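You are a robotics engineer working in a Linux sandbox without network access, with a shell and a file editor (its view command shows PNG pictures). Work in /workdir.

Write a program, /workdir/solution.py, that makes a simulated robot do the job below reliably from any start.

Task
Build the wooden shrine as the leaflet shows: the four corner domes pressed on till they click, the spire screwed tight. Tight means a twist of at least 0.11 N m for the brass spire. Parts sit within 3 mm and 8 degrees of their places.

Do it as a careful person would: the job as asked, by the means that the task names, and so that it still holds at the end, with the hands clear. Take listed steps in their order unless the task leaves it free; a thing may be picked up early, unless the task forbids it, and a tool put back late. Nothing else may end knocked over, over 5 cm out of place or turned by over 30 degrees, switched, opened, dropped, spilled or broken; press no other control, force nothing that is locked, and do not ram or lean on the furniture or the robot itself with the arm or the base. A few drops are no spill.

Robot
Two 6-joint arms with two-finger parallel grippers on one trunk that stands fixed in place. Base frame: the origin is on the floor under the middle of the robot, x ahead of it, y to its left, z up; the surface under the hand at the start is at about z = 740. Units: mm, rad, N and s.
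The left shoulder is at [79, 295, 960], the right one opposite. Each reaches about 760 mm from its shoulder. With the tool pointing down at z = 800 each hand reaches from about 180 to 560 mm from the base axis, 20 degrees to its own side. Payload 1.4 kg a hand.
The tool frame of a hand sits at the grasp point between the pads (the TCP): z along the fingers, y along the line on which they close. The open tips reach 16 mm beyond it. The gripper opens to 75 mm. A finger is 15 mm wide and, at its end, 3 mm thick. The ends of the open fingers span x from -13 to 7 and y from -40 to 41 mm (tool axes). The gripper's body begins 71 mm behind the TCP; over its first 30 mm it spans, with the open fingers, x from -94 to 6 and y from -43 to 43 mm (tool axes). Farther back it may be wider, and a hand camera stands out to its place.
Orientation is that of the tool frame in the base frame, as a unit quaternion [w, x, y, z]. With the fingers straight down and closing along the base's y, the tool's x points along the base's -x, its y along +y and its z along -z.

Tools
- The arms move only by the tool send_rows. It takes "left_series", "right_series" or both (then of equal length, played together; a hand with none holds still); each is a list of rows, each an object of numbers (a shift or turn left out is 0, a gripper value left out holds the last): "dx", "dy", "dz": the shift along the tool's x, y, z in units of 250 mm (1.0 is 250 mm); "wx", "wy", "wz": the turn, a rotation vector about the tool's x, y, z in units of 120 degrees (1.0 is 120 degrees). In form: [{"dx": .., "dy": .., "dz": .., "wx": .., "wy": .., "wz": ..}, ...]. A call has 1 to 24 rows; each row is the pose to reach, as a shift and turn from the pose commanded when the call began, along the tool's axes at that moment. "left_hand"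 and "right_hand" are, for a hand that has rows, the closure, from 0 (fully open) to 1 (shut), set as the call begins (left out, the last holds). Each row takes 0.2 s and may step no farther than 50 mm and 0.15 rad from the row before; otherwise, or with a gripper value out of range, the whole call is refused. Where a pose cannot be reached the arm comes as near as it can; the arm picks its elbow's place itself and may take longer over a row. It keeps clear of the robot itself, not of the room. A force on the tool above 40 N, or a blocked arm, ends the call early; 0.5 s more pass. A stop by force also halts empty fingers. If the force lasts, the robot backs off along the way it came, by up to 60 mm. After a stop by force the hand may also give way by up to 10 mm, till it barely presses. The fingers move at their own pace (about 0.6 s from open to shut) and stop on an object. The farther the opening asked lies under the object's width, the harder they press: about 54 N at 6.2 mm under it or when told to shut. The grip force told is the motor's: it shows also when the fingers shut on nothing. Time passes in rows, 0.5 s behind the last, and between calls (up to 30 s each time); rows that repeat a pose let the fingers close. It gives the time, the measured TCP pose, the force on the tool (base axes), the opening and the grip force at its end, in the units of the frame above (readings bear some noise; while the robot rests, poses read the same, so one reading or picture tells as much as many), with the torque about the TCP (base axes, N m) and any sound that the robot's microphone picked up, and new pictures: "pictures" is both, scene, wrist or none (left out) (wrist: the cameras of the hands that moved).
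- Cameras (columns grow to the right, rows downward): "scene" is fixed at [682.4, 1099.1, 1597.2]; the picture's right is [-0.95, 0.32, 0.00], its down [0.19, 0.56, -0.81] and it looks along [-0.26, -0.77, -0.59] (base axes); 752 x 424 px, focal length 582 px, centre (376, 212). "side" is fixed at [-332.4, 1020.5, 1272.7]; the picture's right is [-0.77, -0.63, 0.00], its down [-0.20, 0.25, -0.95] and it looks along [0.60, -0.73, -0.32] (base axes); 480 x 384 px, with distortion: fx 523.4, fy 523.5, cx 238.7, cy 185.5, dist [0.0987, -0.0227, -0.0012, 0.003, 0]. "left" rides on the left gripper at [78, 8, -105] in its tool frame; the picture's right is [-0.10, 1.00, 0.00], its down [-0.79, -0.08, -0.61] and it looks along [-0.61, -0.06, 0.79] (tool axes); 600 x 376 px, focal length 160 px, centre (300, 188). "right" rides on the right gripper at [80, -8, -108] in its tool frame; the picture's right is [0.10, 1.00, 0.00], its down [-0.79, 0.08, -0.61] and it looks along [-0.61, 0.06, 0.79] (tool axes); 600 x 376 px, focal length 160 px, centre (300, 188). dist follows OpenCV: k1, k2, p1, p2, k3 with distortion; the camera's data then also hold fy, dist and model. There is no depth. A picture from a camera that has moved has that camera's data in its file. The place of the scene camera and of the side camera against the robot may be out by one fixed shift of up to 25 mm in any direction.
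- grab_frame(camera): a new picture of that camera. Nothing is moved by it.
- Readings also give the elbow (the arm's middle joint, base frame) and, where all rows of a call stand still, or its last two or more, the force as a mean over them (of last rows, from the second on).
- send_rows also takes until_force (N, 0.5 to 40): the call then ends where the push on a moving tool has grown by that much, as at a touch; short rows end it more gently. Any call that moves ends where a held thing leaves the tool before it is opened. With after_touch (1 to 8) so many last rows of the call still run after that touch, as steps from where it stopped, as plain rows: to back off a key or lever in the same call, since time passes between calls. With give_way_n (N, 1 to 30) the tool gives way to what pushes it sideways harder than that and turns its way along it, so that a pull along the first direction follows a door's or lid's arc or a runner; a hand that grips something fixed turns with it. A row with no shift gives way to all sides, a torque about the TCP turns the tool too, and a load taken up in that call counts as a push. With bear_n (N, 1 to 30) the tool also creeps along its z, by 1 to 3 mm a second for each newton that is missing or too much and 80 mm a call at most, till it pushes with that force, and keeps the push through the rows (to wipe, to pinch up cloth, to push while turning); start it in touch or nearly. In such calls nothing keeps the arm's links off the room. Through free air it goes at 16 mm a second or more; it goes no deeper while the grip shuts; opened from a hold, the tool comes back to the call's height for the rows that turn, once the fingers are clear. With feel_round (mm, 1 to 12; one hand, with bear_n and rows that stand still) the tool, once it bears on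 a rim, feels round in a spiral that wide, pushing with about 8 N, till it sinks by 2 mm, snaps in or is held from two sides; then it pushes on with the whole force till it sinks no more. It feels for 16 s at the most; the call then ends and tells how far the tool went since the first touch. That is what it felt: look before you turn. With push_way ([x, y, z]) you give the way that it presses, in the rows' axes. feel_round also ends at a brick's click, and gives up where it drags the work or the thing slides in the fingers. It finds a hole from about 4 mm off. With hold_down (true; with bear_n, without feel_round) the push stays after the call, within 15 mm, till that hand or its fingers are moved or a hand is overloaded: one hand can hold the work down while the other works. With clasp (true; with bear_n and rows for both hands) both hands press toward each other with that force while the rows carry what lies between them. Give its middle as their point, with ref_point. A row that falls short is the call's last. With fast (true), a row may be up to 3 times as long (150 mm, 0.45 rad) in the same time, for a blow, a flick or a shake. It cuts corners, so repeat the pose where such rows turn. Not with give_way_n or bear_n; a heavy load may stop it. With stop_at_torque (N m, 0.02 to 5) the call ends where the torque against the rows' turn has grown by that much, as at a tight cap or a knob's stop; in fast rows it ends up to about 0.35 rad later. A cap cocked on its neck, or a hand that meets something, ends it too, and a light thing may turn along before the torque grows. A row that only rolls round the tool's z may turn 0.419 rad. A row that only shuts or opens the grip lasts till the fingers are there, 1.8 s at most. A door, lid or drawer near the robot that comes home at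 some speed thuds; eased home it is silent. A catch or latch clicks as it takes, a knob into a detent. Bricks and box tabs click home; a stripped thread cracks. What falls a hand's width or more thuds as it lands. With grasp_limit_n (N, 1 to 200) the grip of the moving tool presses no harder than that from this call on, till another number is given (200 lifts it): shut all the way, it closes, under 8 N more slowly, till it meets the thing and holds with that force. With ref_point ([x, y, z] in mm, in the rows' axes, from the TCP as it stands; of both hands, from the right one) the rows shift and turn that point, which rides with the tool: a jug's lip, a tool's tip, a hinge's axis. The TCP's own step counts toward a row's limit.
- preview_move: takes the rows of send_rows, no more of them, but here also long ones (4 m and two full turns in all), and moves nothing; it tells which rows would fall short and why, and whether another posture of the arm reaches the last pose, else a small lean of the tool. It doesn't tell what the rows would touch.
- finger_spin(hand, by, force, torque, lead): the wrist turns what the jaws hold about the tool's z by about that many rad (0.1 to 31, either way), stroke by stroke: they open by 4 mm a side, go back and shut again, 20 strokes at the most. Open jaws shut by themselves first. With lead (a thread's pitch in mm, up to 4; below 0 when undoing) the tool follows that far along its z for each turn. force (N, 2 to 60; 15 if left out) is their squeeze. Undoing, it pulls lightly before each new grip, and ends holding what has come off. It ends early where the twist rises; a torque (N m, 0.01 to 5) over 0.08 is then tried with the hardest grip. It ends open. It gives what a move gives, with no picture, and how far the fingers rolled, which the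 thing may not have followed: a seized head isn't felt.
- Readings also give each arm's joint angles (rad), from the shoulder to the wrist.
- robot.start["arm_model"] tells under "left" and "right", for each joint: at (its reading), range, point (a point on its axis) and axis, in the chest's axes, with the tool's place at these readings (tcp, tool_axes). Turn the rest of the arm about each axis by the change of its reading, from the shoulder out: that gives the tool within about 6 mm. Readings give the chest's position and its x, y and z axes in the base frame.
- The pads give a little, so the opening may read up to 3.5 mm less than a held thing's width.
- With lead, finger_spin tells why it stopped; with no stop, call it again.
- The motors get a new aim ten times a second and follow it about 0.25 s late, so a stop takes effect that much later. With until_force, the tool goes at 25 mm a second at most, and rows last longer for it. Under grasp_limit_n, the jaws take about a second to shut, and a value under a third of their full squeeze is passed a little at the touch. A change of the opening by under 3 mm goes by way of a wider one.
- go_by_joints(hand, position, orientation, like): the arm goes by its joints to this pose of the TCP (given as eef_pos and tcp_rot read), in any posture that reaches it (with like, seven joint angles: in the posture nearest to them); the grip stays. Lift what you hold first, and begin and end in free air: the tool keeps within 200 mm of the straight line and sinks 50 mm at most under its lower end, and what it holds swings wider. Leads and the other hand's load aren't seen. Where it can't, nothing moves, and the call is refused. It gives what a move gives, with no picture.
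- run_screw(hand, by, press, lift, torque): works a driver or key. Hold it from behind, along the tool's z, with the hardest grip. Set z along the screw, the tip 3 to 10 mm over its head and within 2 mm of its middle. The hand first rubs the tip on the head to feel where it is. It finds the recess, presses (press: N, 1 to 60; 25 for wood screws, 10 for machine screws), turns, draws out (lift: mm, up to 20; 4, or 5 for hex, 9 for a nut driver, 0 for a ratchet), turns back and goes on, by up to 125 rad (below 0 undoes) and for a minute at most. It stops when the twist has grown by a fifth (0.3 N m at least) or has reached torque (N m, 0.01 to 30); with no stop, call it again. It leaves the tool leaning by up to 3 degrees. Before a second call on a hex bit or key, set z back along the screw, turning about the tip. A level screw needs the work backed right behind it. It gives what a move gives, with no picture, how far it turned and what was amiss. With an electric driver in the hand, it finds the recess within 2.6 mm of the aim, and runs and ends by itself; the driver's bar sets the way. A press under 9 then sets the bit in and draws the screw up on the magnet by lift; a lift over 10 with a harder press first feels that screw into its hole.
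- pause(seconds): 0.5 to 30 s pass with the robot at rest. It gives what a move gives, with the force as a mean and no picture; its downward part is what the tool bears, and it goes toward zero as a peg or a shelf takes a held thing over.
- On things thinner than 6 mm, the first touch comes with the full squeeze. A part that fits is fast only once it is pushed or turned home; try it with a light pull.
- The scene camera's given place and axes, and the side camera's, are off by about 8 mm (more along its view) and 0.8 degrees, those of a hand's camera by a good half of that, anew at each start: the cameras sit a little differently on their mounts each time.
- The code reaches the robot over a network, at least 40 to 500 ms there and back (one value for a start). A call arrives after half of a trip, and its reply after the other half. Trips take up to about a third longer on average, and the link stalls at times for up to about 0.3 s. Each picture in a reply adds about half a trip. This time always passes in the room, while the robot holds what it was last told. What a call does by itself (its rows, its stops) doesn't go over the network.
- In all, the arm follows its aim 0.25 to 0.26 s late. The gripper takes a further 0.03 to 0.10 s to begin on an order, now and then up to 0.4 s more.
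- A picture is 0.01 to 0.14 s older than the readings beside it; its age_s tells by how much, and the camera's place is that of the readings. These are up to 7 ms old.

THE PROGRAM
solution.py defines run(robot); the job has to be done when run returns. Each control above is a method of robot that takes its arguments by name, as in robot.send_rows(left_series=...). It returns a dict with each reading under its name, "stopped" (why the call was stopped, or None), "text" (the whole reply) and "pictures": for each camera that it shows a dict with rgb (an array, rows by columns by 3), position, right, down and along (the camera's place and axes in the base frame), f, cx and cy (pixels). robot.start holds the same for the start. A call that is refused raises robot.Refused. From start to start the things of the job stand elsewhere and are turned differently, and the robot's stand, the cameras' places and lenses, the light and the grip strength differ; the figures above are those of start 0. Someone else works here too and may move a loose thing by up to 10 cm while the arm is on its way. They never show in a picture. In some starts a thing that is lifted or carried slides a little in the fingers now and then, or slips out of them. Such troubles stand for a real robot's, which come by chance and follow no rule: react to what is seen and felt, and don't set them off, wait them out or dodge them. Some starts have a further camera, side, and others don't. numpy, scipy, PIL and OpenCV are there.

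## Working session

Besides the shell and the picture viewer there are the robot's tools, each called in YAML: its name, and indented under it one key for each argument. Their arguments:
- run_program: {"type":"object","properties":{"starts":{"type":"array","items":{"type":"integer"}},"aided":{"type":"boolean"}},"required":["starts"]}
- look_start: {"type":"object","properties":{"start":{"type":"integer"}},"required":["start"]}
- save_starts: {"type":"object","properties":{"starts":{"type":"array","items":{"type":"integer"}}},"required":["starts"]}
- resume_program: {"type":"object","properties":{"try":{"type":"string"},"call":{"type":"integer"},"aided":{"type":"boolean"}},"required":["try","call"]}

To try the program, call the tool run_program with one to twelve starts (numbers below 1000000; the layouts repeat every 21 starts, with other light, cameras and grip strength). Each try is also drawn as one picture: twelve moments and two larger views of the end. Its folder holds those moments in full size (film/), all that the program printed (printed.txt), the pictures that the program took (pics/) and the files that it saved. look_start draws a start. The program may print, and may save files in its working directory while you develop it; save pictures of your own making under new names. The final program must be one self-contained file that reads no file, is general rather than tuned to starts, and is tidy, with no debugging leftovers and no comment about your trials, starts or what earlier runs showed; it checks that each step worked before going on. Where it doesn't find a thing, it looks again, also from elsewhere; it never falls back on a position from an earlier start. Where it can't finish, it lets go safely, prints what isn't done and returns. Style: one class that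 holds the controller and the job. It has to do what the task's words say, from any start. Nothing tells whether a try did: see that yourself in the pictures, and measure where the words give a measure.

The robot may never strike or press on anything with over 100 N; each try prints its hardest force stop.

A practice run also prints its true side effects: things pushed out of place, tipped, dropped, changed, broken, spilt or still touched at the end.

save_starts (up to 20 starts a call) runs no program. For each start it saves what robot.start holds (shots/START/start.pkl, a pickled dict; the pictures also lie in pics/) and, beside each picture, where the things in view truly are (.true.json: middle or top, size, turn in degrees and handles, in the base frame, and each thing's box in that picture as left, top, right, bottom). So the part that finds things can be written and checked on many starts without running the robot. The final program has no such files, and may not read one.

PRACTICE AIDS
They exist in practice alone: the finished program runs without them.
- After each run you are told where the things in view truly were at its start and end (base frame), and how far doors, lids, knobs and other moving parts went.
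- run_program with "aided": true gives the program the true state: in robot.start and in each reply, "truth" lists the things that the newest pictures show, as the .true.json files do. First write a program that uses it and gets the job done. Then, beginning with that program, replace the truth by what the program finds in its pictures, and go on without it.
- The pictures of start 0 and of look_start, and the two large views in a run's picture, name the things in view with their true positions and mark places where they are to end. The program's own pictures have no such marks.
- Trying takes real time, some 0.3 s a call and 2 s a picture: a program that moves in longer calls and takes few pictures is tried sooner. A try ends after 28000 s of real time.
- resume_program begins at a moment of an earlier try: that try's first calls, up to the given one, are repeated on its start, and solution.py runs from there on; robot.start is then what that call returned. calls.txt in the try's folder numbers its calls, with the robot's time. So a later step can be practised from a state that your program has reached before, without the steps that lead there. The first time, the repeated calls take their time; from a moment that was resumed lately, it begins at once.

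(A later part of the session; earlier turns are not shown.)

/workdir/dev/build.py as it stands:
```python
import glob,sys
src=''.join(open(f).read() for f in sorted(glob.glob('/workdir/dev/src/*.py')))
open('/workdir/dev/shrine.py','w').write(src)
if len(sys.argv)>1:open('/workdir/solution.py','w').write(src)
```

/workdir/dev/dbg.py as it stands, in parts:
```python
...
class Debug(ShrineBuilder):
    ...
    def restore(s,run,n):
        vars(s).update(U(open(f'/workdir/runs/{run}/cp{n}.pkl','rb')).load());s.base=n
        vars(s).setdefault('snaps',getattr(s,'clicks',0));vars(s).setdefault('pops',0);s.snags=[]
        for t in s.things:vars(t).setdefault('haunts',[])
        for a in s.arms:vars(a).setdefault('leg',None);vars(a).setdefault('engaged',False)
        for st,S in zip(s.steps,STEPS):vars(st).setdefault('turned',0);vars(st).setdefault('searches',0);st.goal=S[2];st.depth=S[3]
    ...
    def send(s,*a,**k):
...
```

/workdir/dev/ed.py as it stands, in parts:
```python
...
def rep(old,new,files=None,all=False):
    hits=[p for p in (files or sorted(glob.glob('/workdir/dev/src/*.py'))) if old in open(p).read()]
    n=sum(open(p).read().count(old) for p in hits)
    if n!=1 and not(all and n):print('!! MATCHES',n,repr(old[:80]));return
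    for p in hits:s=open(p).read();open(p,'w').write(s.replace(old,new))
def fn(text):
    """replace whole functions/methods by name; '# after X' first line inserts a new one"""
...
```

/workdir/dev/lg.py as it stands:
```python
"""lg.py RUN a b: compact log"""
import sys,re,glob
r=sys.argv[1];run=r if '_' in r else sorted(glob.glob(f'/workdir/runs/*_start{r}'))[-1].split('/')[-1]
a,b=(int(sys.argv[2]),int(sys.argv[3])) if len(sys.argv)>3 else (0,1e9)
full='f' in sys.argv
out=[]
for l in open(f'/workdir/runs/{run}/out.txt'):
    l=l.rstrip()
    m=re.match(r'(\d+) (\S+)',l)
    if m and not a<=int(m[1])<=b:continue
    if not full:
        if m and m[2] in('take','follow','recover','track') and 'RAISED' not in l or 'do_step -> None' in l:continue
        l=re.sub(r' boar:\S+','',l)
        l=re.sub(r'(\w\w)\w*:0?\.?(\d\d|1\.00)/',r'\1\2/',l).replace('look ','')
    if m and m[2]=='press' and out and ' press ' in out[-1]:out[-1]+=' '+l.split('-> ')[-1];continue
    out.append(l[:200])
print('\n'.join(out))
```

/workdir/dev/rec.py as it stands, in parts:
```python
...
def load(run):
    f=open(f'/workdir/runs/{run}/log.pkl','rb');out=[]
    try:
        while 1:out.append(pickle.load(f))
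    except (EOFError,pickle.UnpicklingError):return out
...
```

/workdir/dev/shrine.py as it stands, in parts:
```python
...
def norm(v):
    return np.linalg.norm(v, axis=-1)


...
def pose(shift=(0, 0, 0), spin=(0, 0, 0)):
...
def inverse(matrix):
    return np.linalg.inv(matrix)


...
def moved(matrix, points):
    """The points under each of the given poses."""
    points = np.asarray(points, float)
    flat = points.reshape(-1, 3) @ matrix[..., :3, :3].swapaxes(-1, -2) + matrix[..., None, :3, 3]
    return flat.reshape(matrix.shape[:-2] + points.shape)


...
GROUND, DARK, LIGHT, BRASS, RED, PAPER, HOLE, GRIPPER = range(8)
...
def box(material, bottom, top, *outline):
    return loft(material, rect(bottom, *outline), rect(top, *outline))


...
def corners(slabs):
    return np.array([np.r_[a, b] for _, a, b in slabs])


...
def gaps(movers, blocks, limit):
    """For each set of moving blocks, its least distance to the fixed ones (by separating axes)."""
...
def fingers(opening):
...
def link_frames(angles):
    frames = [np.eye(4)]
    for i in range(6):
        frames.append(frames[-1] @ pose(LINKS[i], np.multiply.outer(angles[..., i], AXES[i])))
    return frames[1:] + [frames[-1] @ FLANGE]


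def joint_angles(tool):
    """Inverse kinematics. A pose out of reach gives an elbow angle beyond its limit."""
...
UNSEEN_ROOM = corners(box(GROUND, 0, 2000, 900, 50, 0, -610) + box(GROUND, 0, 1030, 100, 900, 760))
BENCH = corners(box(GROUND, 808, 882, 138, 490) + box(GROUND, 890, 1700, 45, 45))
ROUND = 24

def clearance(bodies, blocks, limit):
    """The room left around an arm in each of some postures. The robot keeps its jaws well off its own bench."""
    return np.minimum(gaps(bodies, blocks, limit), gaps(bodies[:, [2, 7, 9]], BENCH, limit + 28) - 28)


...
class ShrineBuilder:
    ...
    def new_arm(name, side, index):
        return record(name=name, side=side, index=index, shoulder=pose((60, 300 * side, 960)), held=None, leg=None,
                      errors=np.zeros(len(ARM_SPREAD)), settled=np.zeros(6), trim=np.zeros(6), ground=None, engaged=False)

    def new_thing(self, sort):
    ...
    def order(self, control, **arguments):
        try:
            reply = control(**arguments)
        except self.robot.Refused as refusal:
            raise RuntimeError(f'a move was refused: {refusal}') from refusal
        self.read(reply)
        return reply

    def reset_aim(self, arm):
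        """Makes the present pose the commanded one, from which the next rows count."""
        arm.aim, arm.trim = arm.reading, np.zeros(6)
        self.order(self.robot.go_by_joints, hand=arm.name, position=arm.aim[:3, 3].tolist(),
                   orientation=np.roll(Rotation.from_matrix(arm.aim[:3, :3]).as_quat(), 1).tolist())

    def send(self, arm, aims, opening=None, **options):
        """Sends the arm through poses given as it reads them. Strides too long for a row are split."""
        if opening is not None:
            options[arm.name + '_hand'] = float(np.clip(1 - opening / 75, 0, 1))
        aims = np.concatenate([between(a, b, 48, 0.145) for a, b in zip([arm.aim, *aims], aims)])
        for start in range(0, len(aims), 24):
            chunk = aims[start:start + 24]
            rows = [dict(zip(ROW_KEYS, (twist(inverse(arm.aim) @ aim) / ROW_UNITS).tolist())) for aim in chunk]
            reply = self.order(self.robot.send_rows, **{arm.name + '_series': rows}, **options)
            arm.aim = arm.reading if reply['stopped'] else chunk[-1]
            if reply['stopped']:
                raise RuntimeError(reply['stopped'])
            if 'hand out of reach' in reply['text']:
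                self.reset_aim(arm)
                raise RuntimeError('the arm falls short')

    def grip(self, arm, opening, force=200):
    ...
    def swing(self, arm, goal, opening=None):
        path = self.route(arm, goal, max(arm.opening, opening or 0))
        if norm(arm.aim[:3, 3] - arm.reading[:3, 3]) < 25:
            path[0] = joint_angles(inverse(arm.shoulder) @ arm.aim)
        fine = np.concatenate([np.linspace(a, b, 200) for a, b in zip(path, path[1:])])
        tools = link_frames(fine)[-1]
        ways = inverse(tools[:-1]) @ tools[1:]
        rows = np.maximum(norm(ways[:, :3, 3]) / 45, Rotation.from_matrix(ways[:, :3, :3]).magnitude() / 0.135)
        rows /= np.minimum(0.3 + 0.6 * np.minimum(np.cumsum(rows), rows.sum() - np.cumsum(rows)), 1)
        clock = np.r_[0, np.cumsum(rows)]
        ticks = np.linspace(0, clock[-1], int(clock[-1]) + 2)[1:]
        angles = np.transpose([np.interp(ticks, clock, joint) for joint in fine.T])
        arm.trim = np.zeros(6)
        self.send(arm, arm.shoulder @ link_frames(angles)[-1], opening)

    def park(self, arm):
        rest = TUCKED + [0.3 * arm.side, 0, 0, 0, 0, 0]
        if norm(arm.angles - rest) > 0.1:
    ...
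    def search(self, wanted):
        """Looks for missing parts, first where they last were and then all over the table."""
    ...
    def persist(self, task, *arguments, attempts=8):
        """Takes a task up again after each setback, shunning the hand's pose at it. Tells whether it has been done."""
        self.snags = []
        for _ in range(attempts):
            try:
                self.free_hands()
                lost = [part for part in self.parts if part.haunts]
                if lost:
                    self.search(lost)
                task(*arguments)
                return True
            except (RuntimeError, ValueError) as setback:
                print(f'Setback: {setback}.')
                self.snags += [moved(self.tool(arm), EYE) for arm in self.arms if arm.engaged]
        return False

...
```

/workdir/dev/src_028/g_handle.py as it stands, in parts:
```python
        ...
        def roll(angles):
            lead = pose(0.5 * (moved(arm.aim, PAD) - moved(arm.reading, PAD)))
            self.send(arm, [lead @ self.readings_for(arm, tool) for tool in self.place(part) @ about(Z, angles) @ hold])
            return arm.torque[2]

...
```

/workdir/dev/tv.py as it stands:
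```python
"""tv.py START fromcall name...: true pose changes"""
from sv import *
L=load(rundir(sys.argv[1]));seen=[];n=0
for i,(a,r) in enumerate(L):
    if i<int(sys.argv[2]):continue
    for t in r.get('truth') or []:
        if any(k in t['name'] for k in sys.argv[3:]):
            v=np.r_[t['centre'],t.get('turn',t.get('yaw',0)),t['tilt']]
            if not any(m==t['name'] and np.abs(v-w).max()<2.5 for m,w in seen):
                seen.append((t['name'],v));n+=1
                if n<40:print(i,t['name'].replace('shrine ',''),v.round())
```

```bash
cd /workdir/dev; cat > body.py <<'E'
from sv import *
import re
ev=[];ok=[]
for run in sorted(glob.glob('/workdir/runs/0[23]*')):
    if not os.path.exists(run+'/log.pkl') or int(run.split('/')[-1][:3])<26:continue
    L=load(run.split('/')[-1])
    for i,(a,r) in enumerate(L):
        for n in('left','right'):
            if n+'_series' in a:
                R=pose(r[n+'_eef_pos'],Rotation.from_quat(np.roll(r[n+'_tcp_rot'],-1)).as_rotvec())
                m=[l for l in r['text'].splitlines() if 'out of reach' in l]
                if m:ev.append((run.split('/')[-1],i,n,R,r[n+'_opening'],m[0],len(a[n+'_series'])))
                else:ok.append((n,R,r[n+'_opening']))
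pickle.dump((ev,ok),open('body.pkl','wb'))
E
python3 body.py; cat > body2.py <<'E'
from sv import *
import re
ev,ok=pickle.load(open('body.pkl','rb'))
def blocks(n,R,o):
    S=pose((60,300 if n=='left' else -300,960));q=joint_angles(inverse(S)@R);F=[S@f for f in link_frames(q)]
    return np.concatenate([moved(F[2],FOREARM),moved(F[3],WRIST),moved(F[6],corners(PALM+fingers(o)))]),F
last=None
for run,i,n,R,o,m,k in ev:
    if last is not None and norm(last-R[:3,3])<6:continue
    last=R[:3,3];B,F=blocks(n,R,o)
    w=re.search(r'\(row (\d+): (.*?);',m)
    print(run[:3]+run[9:],i,n[0],'end' if str(k) in m.split('(')[0] else 'mid',w[2][-12:],R[:3,3].round(),'z',(R[:3,2]*10).round(),'x',(R[:3,0]*10).round(),'o%.0f'%o,*[round(gaps(b[None,None],BENCH,200)[0]) for b in B])
print(len(ok))
E
python3 body2.py | cut -c1-170 | head -40
```

```text
02622 69 r mid robot's body [ 254. -330.  856.] z [  3.  -1. -10.] x [-10.   0.  -3.] o75 187 112 98 123 57 39 102 98 99 96
02625 632 r end he shoulder) [ 443. -104.  920.] z [5. 9. 0.] x [ -0.   1. -10.] o22 117 120 200 178 200 200 200 200 200 200
02627 93 r mid robot's body [ 236. -228.  853.] z [  2.   0. -10.] x [-9. -4. -2.] o75 178 106 69 89 65 50 64 61 101 100
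02631 773 l mid robot's body [271. 370. 808.] z [ 3.  4. -8.] x [-5. -7. -5.] o47 110 92 63 81 47 19 87 62 138 125
02632 647 l end robot's body [254. 215. 774.] z [-0.  5. -9.] x [-10.  -2.  -1.] o38 157 104 100 119 44 12 100 97 115 114
02635 657 r mid robot's body [325. 132. 798.] z [ 8.  2. -6.] x [-6.  0. -8.] o35 59 43 97 54 41 22 153 120 160 129
02722 69 r mid robot's body [ 255. -334.  856.] z [  3.  -1. -10.] x [-10.   0.  -3.] o75 187 112 98 124 57 39 104 100 99 96
02844 345 l mid he other arm [ 259. -191. 1009.] z [ 5. -5. -7.] x [-5.  5. -7.] o4 53 89 173 122 115 91 168 168 165 166
02844 1155 l mid he other arm [ 240. -242.  973.] z [ 3. -6. -7.] x [-4.  6. -7.] o4 52 94 140 131 115 86 128 128 125 127
02849 96 l mid robot's body [238. 196. 864.] z [ 3. -2. -9.] x [-9.  4. -3.] o75 173 112 67 87 60 39 101 99 61 59
02849 100 l mid robot's body [234. 237. 845.] z [  1.  -0. -10.] x [-10.   1.  -1.] o75 179 99 80 98 62 47 89 88 79 77
02850 155 l mid he other arm [ 427. -145.  930.] z [ 7. -3. -6.] x [-4.  6. -7.] o3 113 199 200 200 171 146 200 200 200 200
02850 263 l mid he other arm [ 252. -221.  979.] z [ 4. -5. -7.] x [-5.  6. -7.] o3 52 96 144 142 128 101 143 143 139 140
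02851 1212 r end he shoulder) [ 331.  -76. 1017.] z [5. 8. 2.] x [  0.   2. -10.] o25 85 89 124 117 124 110 196 131 200 171
02859 107 l mid he other arm [ 289. -108.  984.] z [ 4. -6. -7.] x [-3.  7. -7.] o5 96 121 147 147 132 103 179 179 169 169
02860 104 l mid he other arm [ 247. -110.  980.] z [ 3. -6. -7.] x [-3.  6. -7.] o4 79 93 130 114 127 99 137 137 135 137
02860 311 l mid he other arm [ 352. -282.  844.] z [ 6. -5. -6.] x [-5.  3. -8.] o4 88 107 120 112 93 68 192 167 179 144
02860 331 l mid he other arm [ 391. -238.  955.] z [ 7. -5. -5.] x [-4.  3. -9.] o4 89 165 182 200 133 108 200 200 200 188
02860 335 l mid he other arm [ 390. -232.  952.] z [ 7. -5. -5.] x [-4.  3. -9.] o4 89 165 181 200 133 107 200 200 200 188
02860 337 l mid he other arm [ 385. -227.  952.] z [ 7. -5. -5.] x [-4.  3. -9.] o4 89 163 182 200 135 102 200 200 200 188
03164 100 r mid robot's body [ 225. -345.  882.] z [  3.  -2. -10.] x [-10.  -2.  -2.] o75 200 129 69 91 85 65 66 65 85 85
03169 93 r mid robot's body [ 234. -226.  848.] z [  2.   0. -10.] x [-9. -4. -2.] o75 171 101 66 86 61 46 62 57 100 98
03173 715 l mid robot's body [272. 372. 808.] z [ 3.  4. -9.] x [-5. -6. -5.] o47 110 94 65 83 47 19 88 64 138 126
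03291 98 l mid robot's body [238. 199. 862.] z [ 3. -2. -9.] x [-9.  4. -3.] o75 171 110 68 87 57 37 99 96 63 60
03294 818 l mid robot's body [270. 369. 807.] z [ 3.  4. -9.] x [-5. -7. -5.] o47 109 91 63 81 46 18 86 61 136 124
03294 822 l mid robot's body [248. 353. 855.] z [ 2.  3. -9.] x [-9. -4. -4.] o60 180 107 78 101 52 25 76 73 111 106
03295 690 l end robot's body [254. 221. 768.] z [  1.   2. -10.] x [-10.  -1.  -1.] o38 140 101 97 115 36 5 101 96 111 108
03473 468 r mid robot's body [ 240. -233.  885.] z [  3.   1. -10.] x [-10.   0.  -3.] o75 200 135 91 108 85 65 93 93 89 89
03473 735 l mid robot's body [230. 299. 898.] z [  2.  -1. -10.] x [-9.  3. -2.] o75 200 150 82 116 103 86 96 96 74 75
03473 737 l mid robot's body [226. 293. 924.] z [  2.  -0. -10.] x [-10.   1.  -2.] o75 200 176 108 142 132 115 93 93 84 84
03473 892 l mid robot's body [269. 372. 810.] z [ 3.  4. -8.] x [-5. -6. -5.] o47 111 91 62 81 44 16 86 61 135 123
03485 512 r end robot's body [ 250. -291.  764.] z [  0.   2. -10.] x [-10.  -2.  -1.] o36 143 114 93 111 36 4 96 91 109 107
03485 518 r mid robot's body [ 237. -283.  885.] z [  2.  -1. -10.] x [-9.  3. -3.] o75 200 136 79 109 88 69 101 101 76 76
03485 522 r mid robot's body [ 231. -290.  910.] z [  2.  -1. -10.] x [-10.   1.  -2.] o75 200 162 105 140 116 99 96 96 84 84
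03485 652 r end robot's body [308. 237. 825.] z [ 6.  3. -7.] x [-6. -2. -7.] o69 68 63 83 86 38 10 124 92 160 134
03490 91 r mid robot's body [ 236. -229.  847.] z [  2.   0. -10.] x [-9. -3. -2.] o75 170 100 70 90 58 43 67 62 99 97
03490 524 r end robot's body [208. -76. 819.] z [ -2.  -1. -10.] x [-5.  9. -0.] o0 145 91 42 64 53 39 64 72 57 51
40567
```

```bash
cd /workdir/dev; cat >> body2.py <<'E'
print({m.split('can:')[1].split('(')[0]+'('+m.split('(')[1][:7]+'/'+str(k) for *_,m,k in ev})
G=[]
for n,R,o in ok:
    if R[0,3]<360 and R[2,3]<960:
        B,F=blocks(n,R,o);G.append([gaps(b[None,None],BENCH,80)[0] for b in B])
G=np.array(G);print(len(G));print(np.sort(G,0)[[0,1,3,10,30,100]].round())
E
python3 body2.py | tail -9 | cut -c1-900
```

```text
40567
{' row 12 (row 12:/16', ' row 15 (row 15:/18', ' row 8 (row 8: /15', ' row 8 (row 8: /17', ' row 3 (row 3: /11', ' row 2 (row 2: /11', ' row 4 (row 4: /6', ' row 1 (row 1: /11', ' row 1 (row 1: /19', ' row 5 (row 5: /15', ' row 18 (row 18:/24', ' row 3 (row 3: /8', ' row 2 (row 2: /6', ' row 5 (row 5: /6', ' row 2 (row 2: /8', ' row 1 (row 1: /7', ' row 1 (row 1: /5', ' row 4 (row 4: /4', ' row 12 (row 12:/20', ' row 1 (row 1: /6', ' row 16 (row 16:/16', ' row 1 (row 1: /1', ' row 6 (row 6: /14', ' row 3 (row 3: /20', ' row 18 (row 18:/22', ' row 3 (row 3: /3', ' row 2 (row 2: /12', ' row 2 (row 2: /3', ' row 12 (row 12:/12', ' row 2 (row 2: /4', ' row 18 (row 18:/21', ' row 13 (row 13:/16', ' row 1 (row 1: /4', ' row 17 (row 17:/22', ' row 14 (row 14:/18', ' row 1 (row 1: /2', ' row 1 (row 1: /18', ' row 4 (row 4: /15', ' row 20 (row 20:/22', ' row 1 (row 1: /14'}
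4539
[[20. 13. 32. 13. 23.  3. 32. 32. 32. 32.]
 [20. 13. 35. 13. 24.  3. 32. 32. 32. 33.]
 [24. 17. 37. 21. 28.  4. 35. 34. 33. 34.]
 [30. 28. 39. 29. 33.  5. 40. 36. 42. 36.]
 [43. 37. 42. 41. 37. 11. 46. 38. 47. 41.]
 [61. 49. 47. 58. 44. 17. 64. 44. 60. 55.]]
```

```bash
cd /workdir/dev; cat > body3.py <<'E'
from sv import *
ev,ok=pickle.load(open('body.pkl','rb'))
def f(n,R):
    c=moved(R,(85,0,-115));s=np.array([60,300 if n=='left' else -300,0])
    return np.r_[c,norm((c-s)[:2])]
last=None;o=[]
for run,i,n,R,op,m,k in ev:
    if 'body' in m and not(last is not None and norm(last-R[:3,3])<6):o.append(str(f(n,R).round().astype(int)))
    last=R[:3,3]
print(*o)
A=np.array([f(n,R) for n,R,_ in ok]);A=A[A[:,3]<125]
for z in range(840,1160,30):
    B=A[(A[:,2]>=z)&(A[:,2]<z+30)]
    if len(B):print(z,len(B),np.sort(B[:,3])[:8].round())
E
python3 body3.py | cut -c1-900
```

```text
[ 141 -321  943   84] [ 141 -267  952   87] [189 265 860 133] [172 142 865 194] [183 114 797 432] [ 142 -321  943   85] [132 250 943  88] [136 250 948  90] [ 114 -343  972   69] [ 140 -267  948   86] [188 269 861 132] [129 247 941  87] [188 264 860 133] [148 284 930  90] [163 180 871 159] [ 125 -238  970   90] [123 326 989  68] [ 119  305 1018   60] [185 268 862 129] [ 163 -333  871  109] [ 130 -248  973   87] [ 124 -270 1002   71] [179 177 842 492] [ 137 -262  945   86] [183   8 931 332]
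840 4 [109. 110. 119. 121.]
870 10 [109. 109. 109. 109. 111. 111. 112. 117.]
900 16 [112. 113. 113. 113. 115. 117. 117. 117.]
930 15 [ 90.  92.  92.  94.  95. 100. 112. 113.]
960 6 [ 94.  94.  94. 101. 104. 124.]
1020 3 [120. 120. 120.]
```

```bash
cd /workdir/dev; python3 - <<'E'
from ed import *
rep("BENCH = corners(box(GROUND, 808, 882, 138, 490) + box(GROUND, 890, 1700, 45, 45))",
"BENCH = corners(box(GROUND, 808, 882, 138, 490) + box(GROUND, 890, 1700, 45, 45)\n                + box(GROUND, 882, 1000, 42, 42, 60, 300) + box(GROUND, 882, 1000, 42, 42, 60, -300))")
rep("The robot keeps its jaws well off its own bench.","The robot keeps jaws and camera well off its own body.")
rep("bodies[:, [2, 7, 9]]","bodies[:, [2, 5, 7, 9]]")
fn('''
    def reset_aim(self, arm):
        """Makes the present pose the commanded one, from which the next rows count."""
        aim = arm.reading
        with suppress(RuntimeError):
            self.order(self.robot.go_by_joints, hand=arm.name, position=aim[:3, 3].tolist(),
                       orientation=np.roll(Rotation.from_matrix(aim[:3, :3]).as_quat(), 1).tolist())
            arm.aim, arm.adrift = aim, False
''')
rep("""            arm.aim = arm.reading if reply['stopped'] else chunk[-1]
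            if reply['stopped']:
                raise RuntimeError(reply['stopped'])
            if 'hand out of reach' in reply['text']:
                self.reset_aim(arm)
                raise RuntimeError('the arm falls short')
""","""            arm.aim, short = chunk[-1], 'hand out of reach' in reply['text']
            if reply['stopped'] or short:
                arm.aim, arm.adrift = arm.reading, short
                raise RuntimeError(reply['stopped'] or 'the arm falls short')
""")
rep("""        self.send(arm, arm.shoulder @ link_frames(angles)[-1], opening)
""","""        self.send(arm, arm.shoulder @ link_frames(angles)[-1], opening)
        if arm.adrift:
            self.reset_aim(arm)
""")
rep("ground=None, engaged=False)","ground=None,\n                      engaged=False, adrift=False)")
rep("for arm in self.arms if arm.engaged]","for arm in self.arms if arm.engaged or arm.adrift]")
rep("vars(a).setdefault('engaged',False)","vars(a).setdefault('engaged',False);vars(a).setdefault('adrift',False)",['/workdir/dev/dbg.py'])
E
python3 build.py; python3 tv.py 78 100 seat | head; python3 lg.py 78 126 302 | grep -v '^[0-9]* [lr]\( \|$\)' | cut -c1-180 | head -24
```

```text
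100 red seat [385. -60. 762.  -4.   0.]
131 red seat [383. -63. 782.  -4.   1.]
132 red seat [385. -61. 785.  -4.   0.]
134 red seat [ 456. -284.  831.    3.    3.]
135 red seat [ 385. -291.  762. -172.  180.]
731 red seat [ 387. -291.  765. -172.  173.]
732 red seat [ 378. -287.  762.  178.  180.]
733 red seat [ 373. -287.  762.  179.  180.]
736 red seat [ 366. -285.  762.  179.  180.]
134 DROP seat0 [ 464.6 -281.9  819.8] y93 t3.6
135 RAISED dropped.
136 RAISED the seat is not in the fingers.
208 plan dome14 -> <left w23 c12.2 last=False [397.7 436.6 740. ] y62 t0.0 lean20>
225 register dome14 [394.9 435.3 740. ] y62 t0.0 -> None
226 lay_aside dome14 -> None
226 plan small tier17 -> <left w35 c12.1 last=False [332.1 472.  740. ] y101 t0.0 lean10>
241 register small tier17 [329.8 472.7 740. ] y100 t0.0 -> None
242 lay_aside small tier17 -> None
242 plan plinth-3 -> <right w56 c6.1 last=True [494.   -6.7 748.6] y-24 t0.0 lean30>
259 register plinth-3 [500.4  -8.6 749.1] y-25 t0.8 -> None
259 choose_site -> [500.4 -10.6 749.3] y-25 t0.0
259 == surveyed cpu 148 clock 513.70
259 == step 0 seat cpu 148 clock 513.70
302 RAISED the seat is nowhere to be seen.
```

```bash
cd /workdir/dev; python3 tv.py 90 150 railing | head -12; python3 lg.py 90 160 215 | grep -v '^[0-9]* [lr]\( \|$\)' | uniq | cut -c1-170 | head -12; echo; python3 tv.py 90 655 large | head -5;  python3 lg.py 90 660 700 | cut -c1-170 | head -14
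```

```text
150 side railing [ 370. -351.  776.  -90.    0.]
150 side railing [ 370. -459.  776.  -90.    0.]
160 side railing [ 371. -351.  800.  -90.    1.]
162 side railing [ 409. -240.  836.  -50.    9.]
163 side railing [ 400. -232.  807.  -56.    0.]
269 side railing [ 398. -233.  831.  -56.    0.]
271 side railing [ 445. -217.  826.    0.    0.]
275 side railing [ 444. -219.  813.    0.    0.]
278 side railing [ 445. -218.  803.    0.    0.]
279 side railing [ 445. -218.  797.    0.    0.]
162 DROP railing2 [ 409.2 -236.8  812.1] y40 t8.8
163 RAISED dropped.
164 RAISED the railing is not in the fingers.
180 identify [v178 v180 v168 v170] railing [ 468. -255.  749.] -> <0.21 374 [ 482.3 -233.9  748.9] y155 t0.3>
185 identify [v182 v185 v176 v178] railing [364.2  -8.5 761. ] -> <0.68 351 [361.  -41.6 754.7] y-70 t90.9>
185 register railing2 [361.  -41.6 754.7] y-70 t90.9 -> None
185 plan railing2 -> None
185 plan roof10 -> None
185 RAISED the roof cannot be laid aside.
185 plan railing2 -> None
185 plan roof10 -> None
185 RAISED the roof cannot be laid aside.

655 large tower tier [328.  92. 759.  79.   0.]
660 large tower tier [327.  90. 779.  79.   1.]
662 large tower tier [ 442. -161. 1031.   90.    9.]
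663 large tower tier [ 445. -160.  920.   89.    0.]
661 r pl00/0.0/0.0 ro00/0.0/0.0 la76/5.9/8.9
662 DROP large tier15 [ 447.9 -164.7 1015.4] y-1 t2.5
663 RAISED dropped.
664 RAISED the large tier is not in the fingers.
669 l pl70/0.6/0.0 ro73/0.2/0.0
672 r pl86/1.0/0.2 ro79/0.1/0.0
674 r pl93/1.0/0.1 ro75/0.1/0.1
676 r pl80/0.8/0.1 ro70/0.1/0.1
678 r
680 r pl70/0.7/0.1 ro68/0.2/0.0
682 r pl91/1.0/0.1 ro94/0.2/0.0
684 r pl81/0.9/0.0 ro00/0.0/0.0
686 r pl87/0.5/0.1 ro76/0.0/0.1
688 r pl63/0.4/0.1 ro61/0.2/0.1
```

```bash
cd /workdir/dev; python3 tv.py 89 372 pillar | tail -n +4 | head -5; python3 lg.py 89 372 570 | grep -v '^[0-9]* [lr]\( \|$\)' | grep -E 'DROP|identify|register|plan' | cut -c1-170 | head -7; echo; python3 lg.py 102 772 800 | grep -v '^[0-9]* [lr]\( \|$\)' | cut -c1-170 | head -9
```

```text
372 pillar [ 625. -383.  827.  -90.    0.]
374 pillar [ 543. -130.  881.  -34.    2.]
375 pillar [ 495. -176.  774.  -72.   90.]
376 pillar [ 495. -176.  773. -116.   90.]
474 pillar [ 621. -331.  846.  -90.    1.]
374 DROP pillar7 [ 536.  -127.5  806.7] y56 t1.2
393 identify [v390 v393 v388 v385] pillar [ 524.1 -134.6  749. ] -> <0.24 397 [ 524.3 -160.3  761.4] y-100 t90.4>
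430 identify [v427 v430 v405 v425] pillar [ 524.1 -134.6  749. ] -> <0.25 412 [ 525.8 -158.5  761.2] y-110 t90.3>
467 identify [v464 v467 v442 v462] pillar [ 534.2 -125.2  749. ] -> <0.35 404 [ 524.6 -147.5  761.9] y-104 t90.4>
467 plan pillar8 -> <right w22 c7.3 last=True [ 63. -58.  22.] y-0 t0.0 lean40>
498 plan pillar9 -> <right w22 c6.4 last=True [-31.  58.  22.] y90 t0.0 lean40>
554 identify [v551 v554 v535 v531] pillar [ 534.8 -125.2  749. ] -> <0.37 305 [529.7 -80.3 748.9] y65 t0.3>

774 DROP spire18 [ 476.3 -114.8  984.5] y-30 t0.5
775 RAISED dropped.
776 RAISED the spire is not in the fingers.
792 identify [v792 v790 v788 v785] spire [ 477.4 -172.4  909.9] -> <0.71 609 [ 490.1 -170.8  920.6] y162 t88.0>
792 register spire18 [ 490.1 -170.8  920.6] y162 t88.0 -> None
792 plan spire18 -> None
792 plan_rake spire18 -> None
792 RAISED the spire is out of reach.
800 identify [v798 v800 v796 v794] spire [ 477.6 -172.4  909.9] -> <0.69 639 [ 490.7 -171.2  920.9] y165 t88.1>
```

```bash
cd /workdir/dev; python3 at.py 89 510,-165,770 385 390 393 427 r=130 s=2 raw 2>&1 | tail -3; grep -n -A32 "^def stains" src/c_vision.py; grep -n -A22 "^def sweep" src/c_vision.py; grep -n -A14 "^def rebuild" sv.py
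```

```text
188:def stains(views, materials, height, size, area, skip=None):
189-    """Places on a level plane where most views show a patch of these materials that no known body explains."""
190-    cell = size / 5
191-    grid = np.stack(np.meshgrid(*[np.arange(low, high, cell) for low, high in area.T], [height], indexing='ij'), -1)
192-    colour, weight = 0, 1e-3
193-    for view in views:
194-        spots = moved(inverse(view.camera), grid[:, :, 0])
195-        pixels = project(view, spots)
196-        share = sample(open_sight(view, height - 12, skip), pixels) / 255 * ramp(norm(spots), 650, 200)
197-        colour = colour + share * np.max([sample(view.maps[m], pixels) for m in materials], 0) / 255
198-        weight = weight + share
199-    colour = colour / (weight + 0.1)
200-    response = cv2.GaussianBlur(colour, (0, 0), 1.5) - cv2.GaussianBlur(colour, (0, 0), 6)
201-    peaks = (response == cv2.dilate(response, np.ones((7, 7), np.uint8))) & (response > 0.12)
202-    peaks = np.argwhere(peaks[1:-1, 1:-1]) + 1
203-    return [grid[i, j, 0] for i, j in sorted(peaks, key=lambda peak: -response[tuple(peak)])]
139:def sweep(views, body, place, reach, skip=None):
140-    """Slides a body over a grid and gives the pose at which its outline best parts its colour from the rest."""
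141-    line = np.linspace(-reach, reach, 21)
142-    shifts = np.array(list(product(line, line, [0])))
143-    total, size = np.zeros(len(shifts)), 20
144-    for view in views:
145-        edges = outline(view, body, place, skip)
146-        if len(edges.weight):
147-            pixels = project(view, edges.spot[:, None] + shifts @ view.camera[:3, :3])
148-            across = (edges.normal * (1 + 0.06 * reach * view.focal / edges.spot[:, 2:]))[:, None]
149-            weight = edges.weight * (edges.material != HOLE)
150-            total += weight @ (likeness(view, edges, pixels - across) - likeness(view, edges, pixels + across))
151-            size += weight.sum()
152-    return total.max() / size, pose(shifts[total.argmax()]) @ place
153-
154-
155-def spread_about(frame, shift, spin):
156-    """The covariance of a pose that is unsure by so many mm and degrees along the axes of a frame."""
157-    carry = adjoint(frame) * np.r_[np.broadcast_to(shift, 3), np.broadcast_to(spin, 3) * DEG]
158-    return carry @ carry.T
159-
160-
161-def level_spread(body, place, shift, spin):
20:def rebuild(run,cp=None,lo=0):
21-    run=rundir(run);R=Replay(run);b=Debug(R,sys.stdout,False)
22-    cp=cp or min(int(f.split('cp')[-1][:-4]) for f in glob.glob(f'/workdir/runs/{run}/cp*.pkl'))
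23-    b.restore(run,cp);b.base=0
24-    for i,(a,r) in enumerate(R.log[:cp+1]):
25-        if i>lo and r['pictures']:
26-            R.n=i-1;arm=b.arms['right' in r['pictures']];arm.angles=TUCKED;b.views.append(b.snap(arm))
27-    return b
28-if __name__=='__main__':
29-    V=load_views(rundir(sys.argv[1]));o=dict(a.split('=') for a in sys.argv if '=' in a);ns=[]
30-    for a in sys.argv[2:]:
31-        if a[0].isdigit():lo,hi=(a.split('-')*2)[:2];ns+=[n for n in V if int(lo)<=n<=int(hi)]
32-    out=[];sc=float(o.get('s',1.2))
33-    for n in ns:
34-        v=mk(V[n]);c=eval(o.get('c','0,0,600,280'))
```

View /workdir/v/a.png

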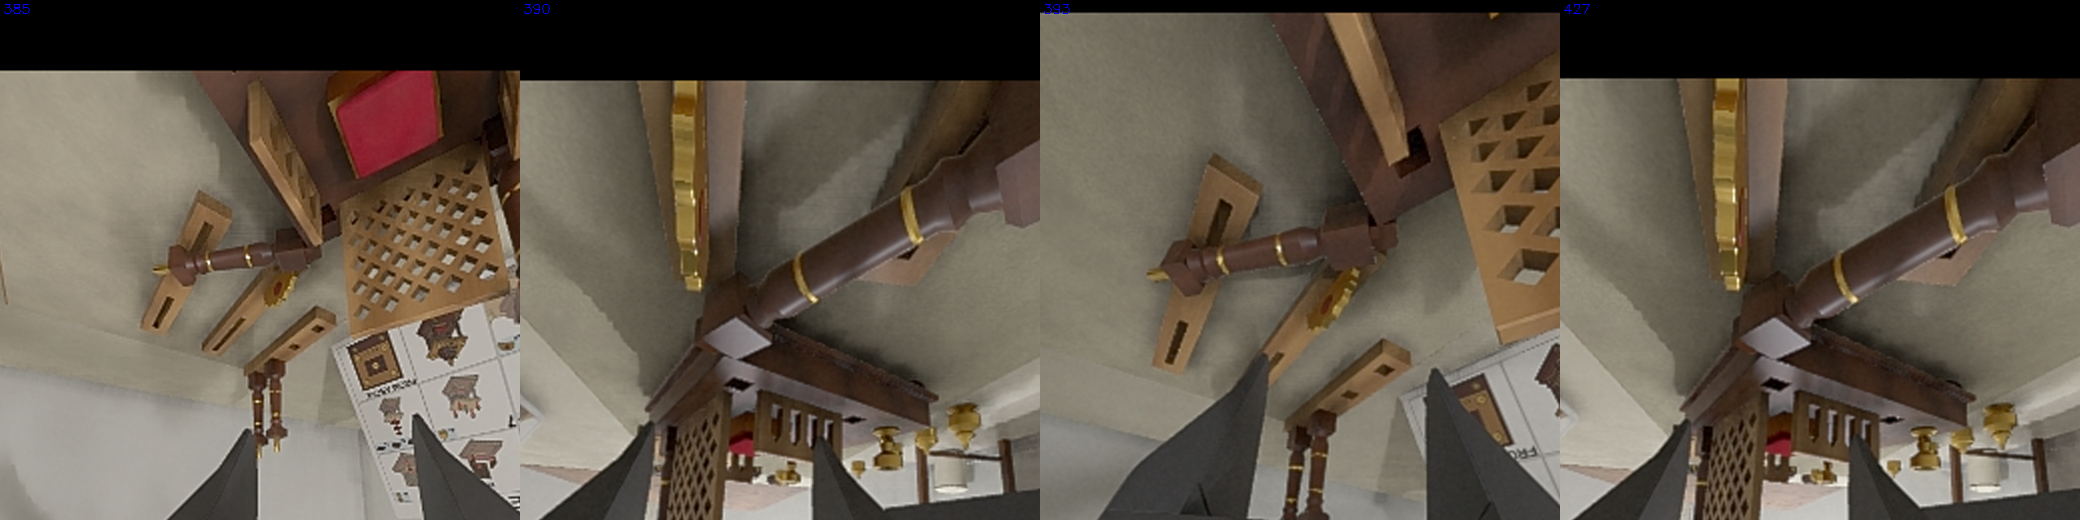

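```bash
cd /workdir/dev; wc -l src/*.py; cat src/e_find.py
```

```text
   268 src/a_geometry.py
   139 src/b_parts.py
   203 src/c_vision.py
   481 src/d_core.py
   246 src/e_find.py
   176 src/f_plan.py
   323 src/g_handle.py
   207 src/h_job.py
  2043 total

    # Finding things.

    def floor(self, point):
        return TABLE + BOARD_HEIGHT * (self.board.local is None or self.beyond_board(point) < 0)

    def decks(self):
        """The tops of the plinth and the roof, on which a fallen part may land too: their poses and half sizes."""
        return [(self.place(thing) @ pose(Z * top), half) for thing, top, half in
                ((self.plinth, 34, (84, 82)), (self.roof, 12, (67, 78))) if thing.local is not None]

    def support(self, point):
        """The height of whatever a small part at this point lies on."""
        return max([self.floor(point)] + [deck[2, 3] for deck, half in self.decks() if point[2] > deck[2, 3]
                                          and (np.abs(moved(inverse(deck), point)[:2]) < half).all()])

    def resting(self, sort, place):
        """The flat way of lying or standing that is nearest to a pose."""
        rest = max((rest @ about(Z, step * 15 * DEG) for rest in sort.rests
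                    for step in range(0, ROUND, 1 if sort.symmetry == ROUND else 6 if sort.symmetry == 4 else 12)),
                   key=lambda rest: rest[2, :3] @ place[2, :3])
        middle = moved(place, sort.shape.middle)
        level = pose(middle, np.cross(place[:3, :3] @ rest[2, :3], Z)) @ pose(-middle) @ place
        height = self.floor(middle) if sort.shape.radius > 100 else self.support(middle)
        return pose(Z * (height - moved(level, sort.blocks)[..., 2].min())) @ level

    def on_edge(self, sort, place):
        beyond = self.beyond_board(moved(place, sort.shape.points))
        return beyond.min() < 3 and beyond.max() > -3

    def lies_flat(self, sort, place):
        return not self.on_edge(sort, place) and place[2, :3] @ self.resting(sort, place)[2, :3] > 0.98

    def identify(self, views, sort, point, reach, spreads, skip=None):
        """Tries all ways in which a part can rest near a point, and gives the best fit. Odd ways count for less."""
        def rated(place, shift, spin, oddness):
            found = fit(views, sort.shape, place, level_spread(sort.shape, place, shift, spin), skip)
            found.score -= oddness + 0.15 * (place[2, 2] < -0.9) + 0.01 * np.clip(found.surprise - 12, 0, 20)
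            found.score, found.views = found.score * found.size / (found.size + 15), views
            return found

        guesses, fits = [], [record(score=0, size=0)]
        for rest in sort.rests:
            period = 360 // sort.symmetry if abs(rest[2, 2]) > 0.9 else 360
            yaws = range(-18, 19, 6) if sort in (STOCKED_RACKS, LEAFLET) else range(0, period, 15)
            trials = [sweep(views[:3], sort.shape, pose(point, Z * yaw * DEG) @ rest, reach, skip) for yaw in yaws]
            if sort.symmetry == ROUND:
                trials = [trial for i, trial in enumerate(trials) if trials[i - 1][0] <= trial[0] >= (trials * 2)[i + 1][0]]
            guesses += sorted(trials, key=lambda trial: -trial[0])[:6 if sort in (PLINTH, ROOF) else 2]
        for _, place in sorted(guesses, key=lambda guess: -guess[0])[:6]:
            fits += [rated(place, shift, spin, 0.06 * number) for number, (shift, spin) in enumerate(spreads)]
        best = max(fits, key=lambda each: each.score)
        finalists = [best]
        if sort.symmetry == ROUND and 0.45 < best.score < 0.75:
            finalists.append(rated(tumble(views[:2], sort.shape, best.place), 2, 8, 0.1))
        if sort is ROOF and best.score:
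            finalists.append(rated(best.place @ about(Z, np.pi), 2, 0.5, 0))
        for found in finalists if best.score and len(views) > 1 else ():
            spread = level_spread(sort.shape, found.place, 1.5, 0.4)
            singles = [fit([view], sort.shape, found.place, spread, skip) for view in views]
            found.score = (found.score + 2 * sum(one.score * one.size for one in singles) / (found.size + 15)) / 3
        return max(finalists, key=lambda each: each.score)

    def views_of(self, point, views, skip=None):
        """The views that show a point clearly, the nearest first."""
        good = []
        for view in views:
            offset = point - self.refresh(view).camera[:3, 3]
            pixel = project(view, offset @ view.camera[:3, :3])
            if (np.abs(pixel - view.centre) < view.centre - 12).all():
                bodies = [pair for index, pair in view.bodies.items() if index != skip]
                if cast(bodies, view.camera[:3, 3], unit(offset)[None])[0][0] > norm(offset) - 10:
                    good.append((norm(offset), view))
        return [view for _, view in sorted(good, key=lambda pair: pair[0])]

    def table_area(self):
        spots = moved(self.board.local, [(x, y, 0) for x, y in product(*TABLE_REACH.T)])[:, :2]
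        return np.array([spots.min(0), spots.max(0)])

    def register(self, thing, place, views=()):
        """Takes a thing into the filter where it was found. Away from the board's edge, it will lie flat."""
        flat = thing is self.board or self.lies_flat(thing.kind, place)
        if flat and thing is not self.board:
            place = self.resting(thing.kind, place)
        rise, tilt = (0.3, 0.15) if flat else (1.5, 1.5)
        self.assume(thing, None, place, level_spread(thing.kind.shape, place, (4, 4, rise), (tilt, tilt, 3)))
        for view in views:
            self.track(view, thing)

    def sight_plinth(self, arm):
        """Searches till one picture shows the plinth whole and beyond doubt."""
        area = np.array([[200, -650], [800, 550]])
        points = [np.array([x, y, TABLE + 40]) for x, y in product((450, 330), (-60, 120, -240))] * 2
        lead = None if self.plinth.local is None else self.middle(self.plinth)
        for number, point in enumerate(points):
            point, lead = point if lead is None else lead, None
            way = (-0.4, 0.25 * arm.side, 1) + self.random.normal(0, 0.2 * bool(number), 3)
            self.face(point, 330, way, self.plinth, arm, 0.4 * (-1) ** number)
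            view = self.snap(arm)
            spots = stains([view], [DARK], TABLE + 40, 150, area, self.plinth.index)[:3]
            for spot, nearer in product(sorted(spots, key=lambda spot: norm(spot - point)), (0, 0.08, -0.08)):
                foot = spot - 31 * Z + nearer * (view.camera[:3, 3] - spot)
                found = self.identify([view], PLINTH, foot, 45, [((8, 8, 12), (3, 3, 6))], self.plinth.index)
                if found.score > 0.78 - 0.01 * number and found.size > 450:
                    return view, found.place
                lead = spot if found.score > 0.6 else lead
        raise RuntimeError('the plinth was not found')

    def calibrate(self, arm):
        """Shows the plinth to an arm's camera in several postures."""
        view, place = self.sight_plinth(arm)
        if self.plinth.local is None:
            level = self.resting(PLINTH, place)
            self.assume(self.plinth, None, level, level_spread(PLINTH.shape, level, (60, 60, 3), (1.5, 1.5, 10)))
        self.track(view, self.plinth, place)
        for x, y, roll in ((-0.7, 0.3, 0), (-0.4, 0.6, 0.9), (-0.1, 0.1, 1.4), (-0.5, -0.2, -0.7), (-0.2, 0.3, -1.4)):
            self.face(self.middle(self.plinth), 300, (x, y * arm.side, 1), self.plinth, arm, roll * arm.side)
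            view = self.snap(arm)
            guess = sweep([view], PLINTH.shape, self.plinth.local, 30, self.plinth.index)[1]
            self.track(view, self.plinth, guess, 0.75)
            self.views.append(view)

    def find_big(self, thing, sort, points, reach, spreads, enough):
        best = record(score=enough, place=None)
        for point in points:
            views = self.views_of(point + 25 * Z, self.views, thing.index)[:4]
            best = max(best, self.identify(views, sort, point, reach, spreads, thing.index), key=lambda each: each.score)
            if best.score > enough + 0.15:
                break
        if best.place is None:
            for point in points[:2]:
                self.inspect(point + 25 * Z, 300, (-0.6, 0, 1) + self.random.normal(0, 0.3, 3))
            raise RuntimeError(f'the {sort.name} was not found')
        return best

    def find_board(self):
        beside = np.array([490, self.middle(self.plinth)[1] - 260, TABLE])
        for x, way in ((-80, (-0.3, 0.4, 1)), (0, (-0.8, 0, 1)), (60, (-0.5, -0.3, 1))):
            self.inspect(beside + x * X, 330, way)
        points = beside + np.outer([0, 110, -110], Y)
        found = self.find_big(self.board, STOCKED_RACKS, points, 80, [((6, 6, 5), (1.5, 1.5, 3))], 0.35)
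        middle = moved(found.place, BOARD.shape.middle)
        place = pose((*middle[:2], TABLE), twist(found.place)[3:] * Z) @ BOARD.rests[0]
        for part, step in zip(self.parts, STEPS):
            if step[4]:
                self.assume(part, self.board, pose(step[4]), spread_about(np.eye(4), 0.5, 1.5))
        self.register(self.board, place, found.views)

    def find_slab(self, thing, materials, height):
        spots = stains([self.refresh(view) for view in self.views], materials, TABLE + height, 140, self.table_area(),
                       thing.index)[:3]
        points = [np.r_[spot[:2], self.floor(spot)] for spot in spots]
        found = self.find_big(thing, thing.kind, points, 40, [((6, 6, 0.5), (0.3, 0.3, 6)), ((6, 6, 4), (3, 3, 6))], 0.4)
        self.register(thing, found.place, found.views)

    def find_leaflet(self):
        points = moved(self.board.local, [(290, -40, 0), (290, 60, 0), (290, -140, 0)])
        found = self.find_big(self.leaflet, LEAFLET, points, 70, [((8, 8, 1), (0.5, 1, 3))], 0.25)
        self.assume(self.leaflet, None, found.place, np.eye(6))

    def scan_table(self):
        for number, y in enumerate(range(-440, 441, 220)):
            for x in (-110, 150)[::(-1) ** number]:
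                point = moved(self.board.local, (x, y, 0)) + self.random.normal(0, (15, 15, 0))
                self.inspect(point, 280, (-0.15 if x < 0 else -0.3, -0.2 * (-1) ** number, 1))

    def close_views(self, spot):
        """Near pictures of a spot from two sides. Those that are lacking are taken."""
        near = [view for view in self.views_of(spot, self.views) if norm(view.camera[:3, 3] - spot) < 215]
        inward = unit((self.arms[int(spot[1] < 0)].shoulder[:3, 3] - spot) * (1, 1, 0))
        for side in (1, -1):
            way = unit(Z + 0.6 * inward + 0.7 * side * np.cross(Z, inward))
            if not any(unit(view.camera[:3, 3] - spot) @ way > 0.9 for view in near):
                self.inspect(spot, 160, way)
        return self.views_of(spot, self.views)[:4]

    def patches(self, materials, size):
        """Patches of these materials that nothing known explains, on the table and then on the decks."""
        views = [self.refresh(view) for view in self.views]
        yield stains(views, materials, TABLE + 20, size, self.table_area())
        for deck, _ in self.decks():
            spots = stains(views, materials[-1:], deck[2, 3] + 14, size, deck[:2, 3] + [[-130], [130]])
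            yield [spot for spot in spots if self.support(spot) == deck[2, 3]]

    def find_small(self, materials, size):
        """Looks closely at unexplained patches of these materials till the missing parts are matched to them."""
        wanted = [part for part in self.parts if part.kind.material in materials]
        spreads = [((4, 4, 1), (0.5, 0.5, 8)), ((4, 4, 5), (9, 9, 8))]
        sightings = []

        def missing():
            return {part.kind.name: part for part in wanted if part.local is None}

        def vacant(point):
            return all(norm(self.middle(part) - point) > 22 for part in self.parts if part.local is not None)

        def accept(needed):
            for found, sort in sorted(sightings, key=lambda sighting: -sighting[0].score):
                if found.score > needed and sort.name in missing() and vacant(moved(found.place, sort.shape.middle)):
                    self.register(missing()[sort.name], found.place, found.views)

        for spots in self.patches(materials, size) if missing() else ():
            for spot in filter(vacant, spots[:2 * sum(part.local is None for part in wanted) + 2]):
                views, point = self.close_views(spot), np.r_[spot[:2], self.support(spot)]
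                for part in missing().values():
                    reach = max(size / 2, 0.6 * part.kind.shape.radius)
                    sightings.append((self.identify(views, part.kind, point, reach, spreads), part.kind))
                accept(0.66)
                if not missing():
                    return
            accept(0.55)
        accept(0.5)

    def find_parts(self):
        if self.roof.local is None:
            self.find_slab(self.roof, [LIGHT, DARK], 21)
        self.unknown_height = 45
        for materials, size in (([DARK, RED], 45), ([LIGHT], 60), ([BRASS], 25)):
            self.find_small(materials, size)

    def revisit(self, part, parent, local):
        """Looks from two sides at a place where a part last was, and sees whether it stands in a socket there."""
        body, spread = part.kind.shape, spread_about(np.eye(4), 1.2, 1.5)
        for side in (0.7, -0.7):
            self.inspect(moved(self.place(parent) @ local, body.middle), 240, (-0.6, side, 1))
        if parent and sum(fit([view], body, self.place(parent) @ local, spread).score for view in self.views[-2:]) > 1.05:
            self.assume(part, parent, local, spread)

    def search(self, wanted):
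        """Looks for missing parts, first where they last were and then all over the table."""
        try:
            for everywhere in [False] * any(part.haunts for part in wanted) + [True] * 2:
                if all(part.local is not None for part in wanted):
                    break
                self.unknown_height, self.views = 100, []
                if everywhere:
                    self.scan_table()
                for part in wanted:
                    for haunt in part.haunts:
                        if part.local is None:
                            self.revisit(part, *haunt)
                self.find_parts()
        finally:
            self.unknown_height = 0
            for part in wanted:
                part.haunts = []
```

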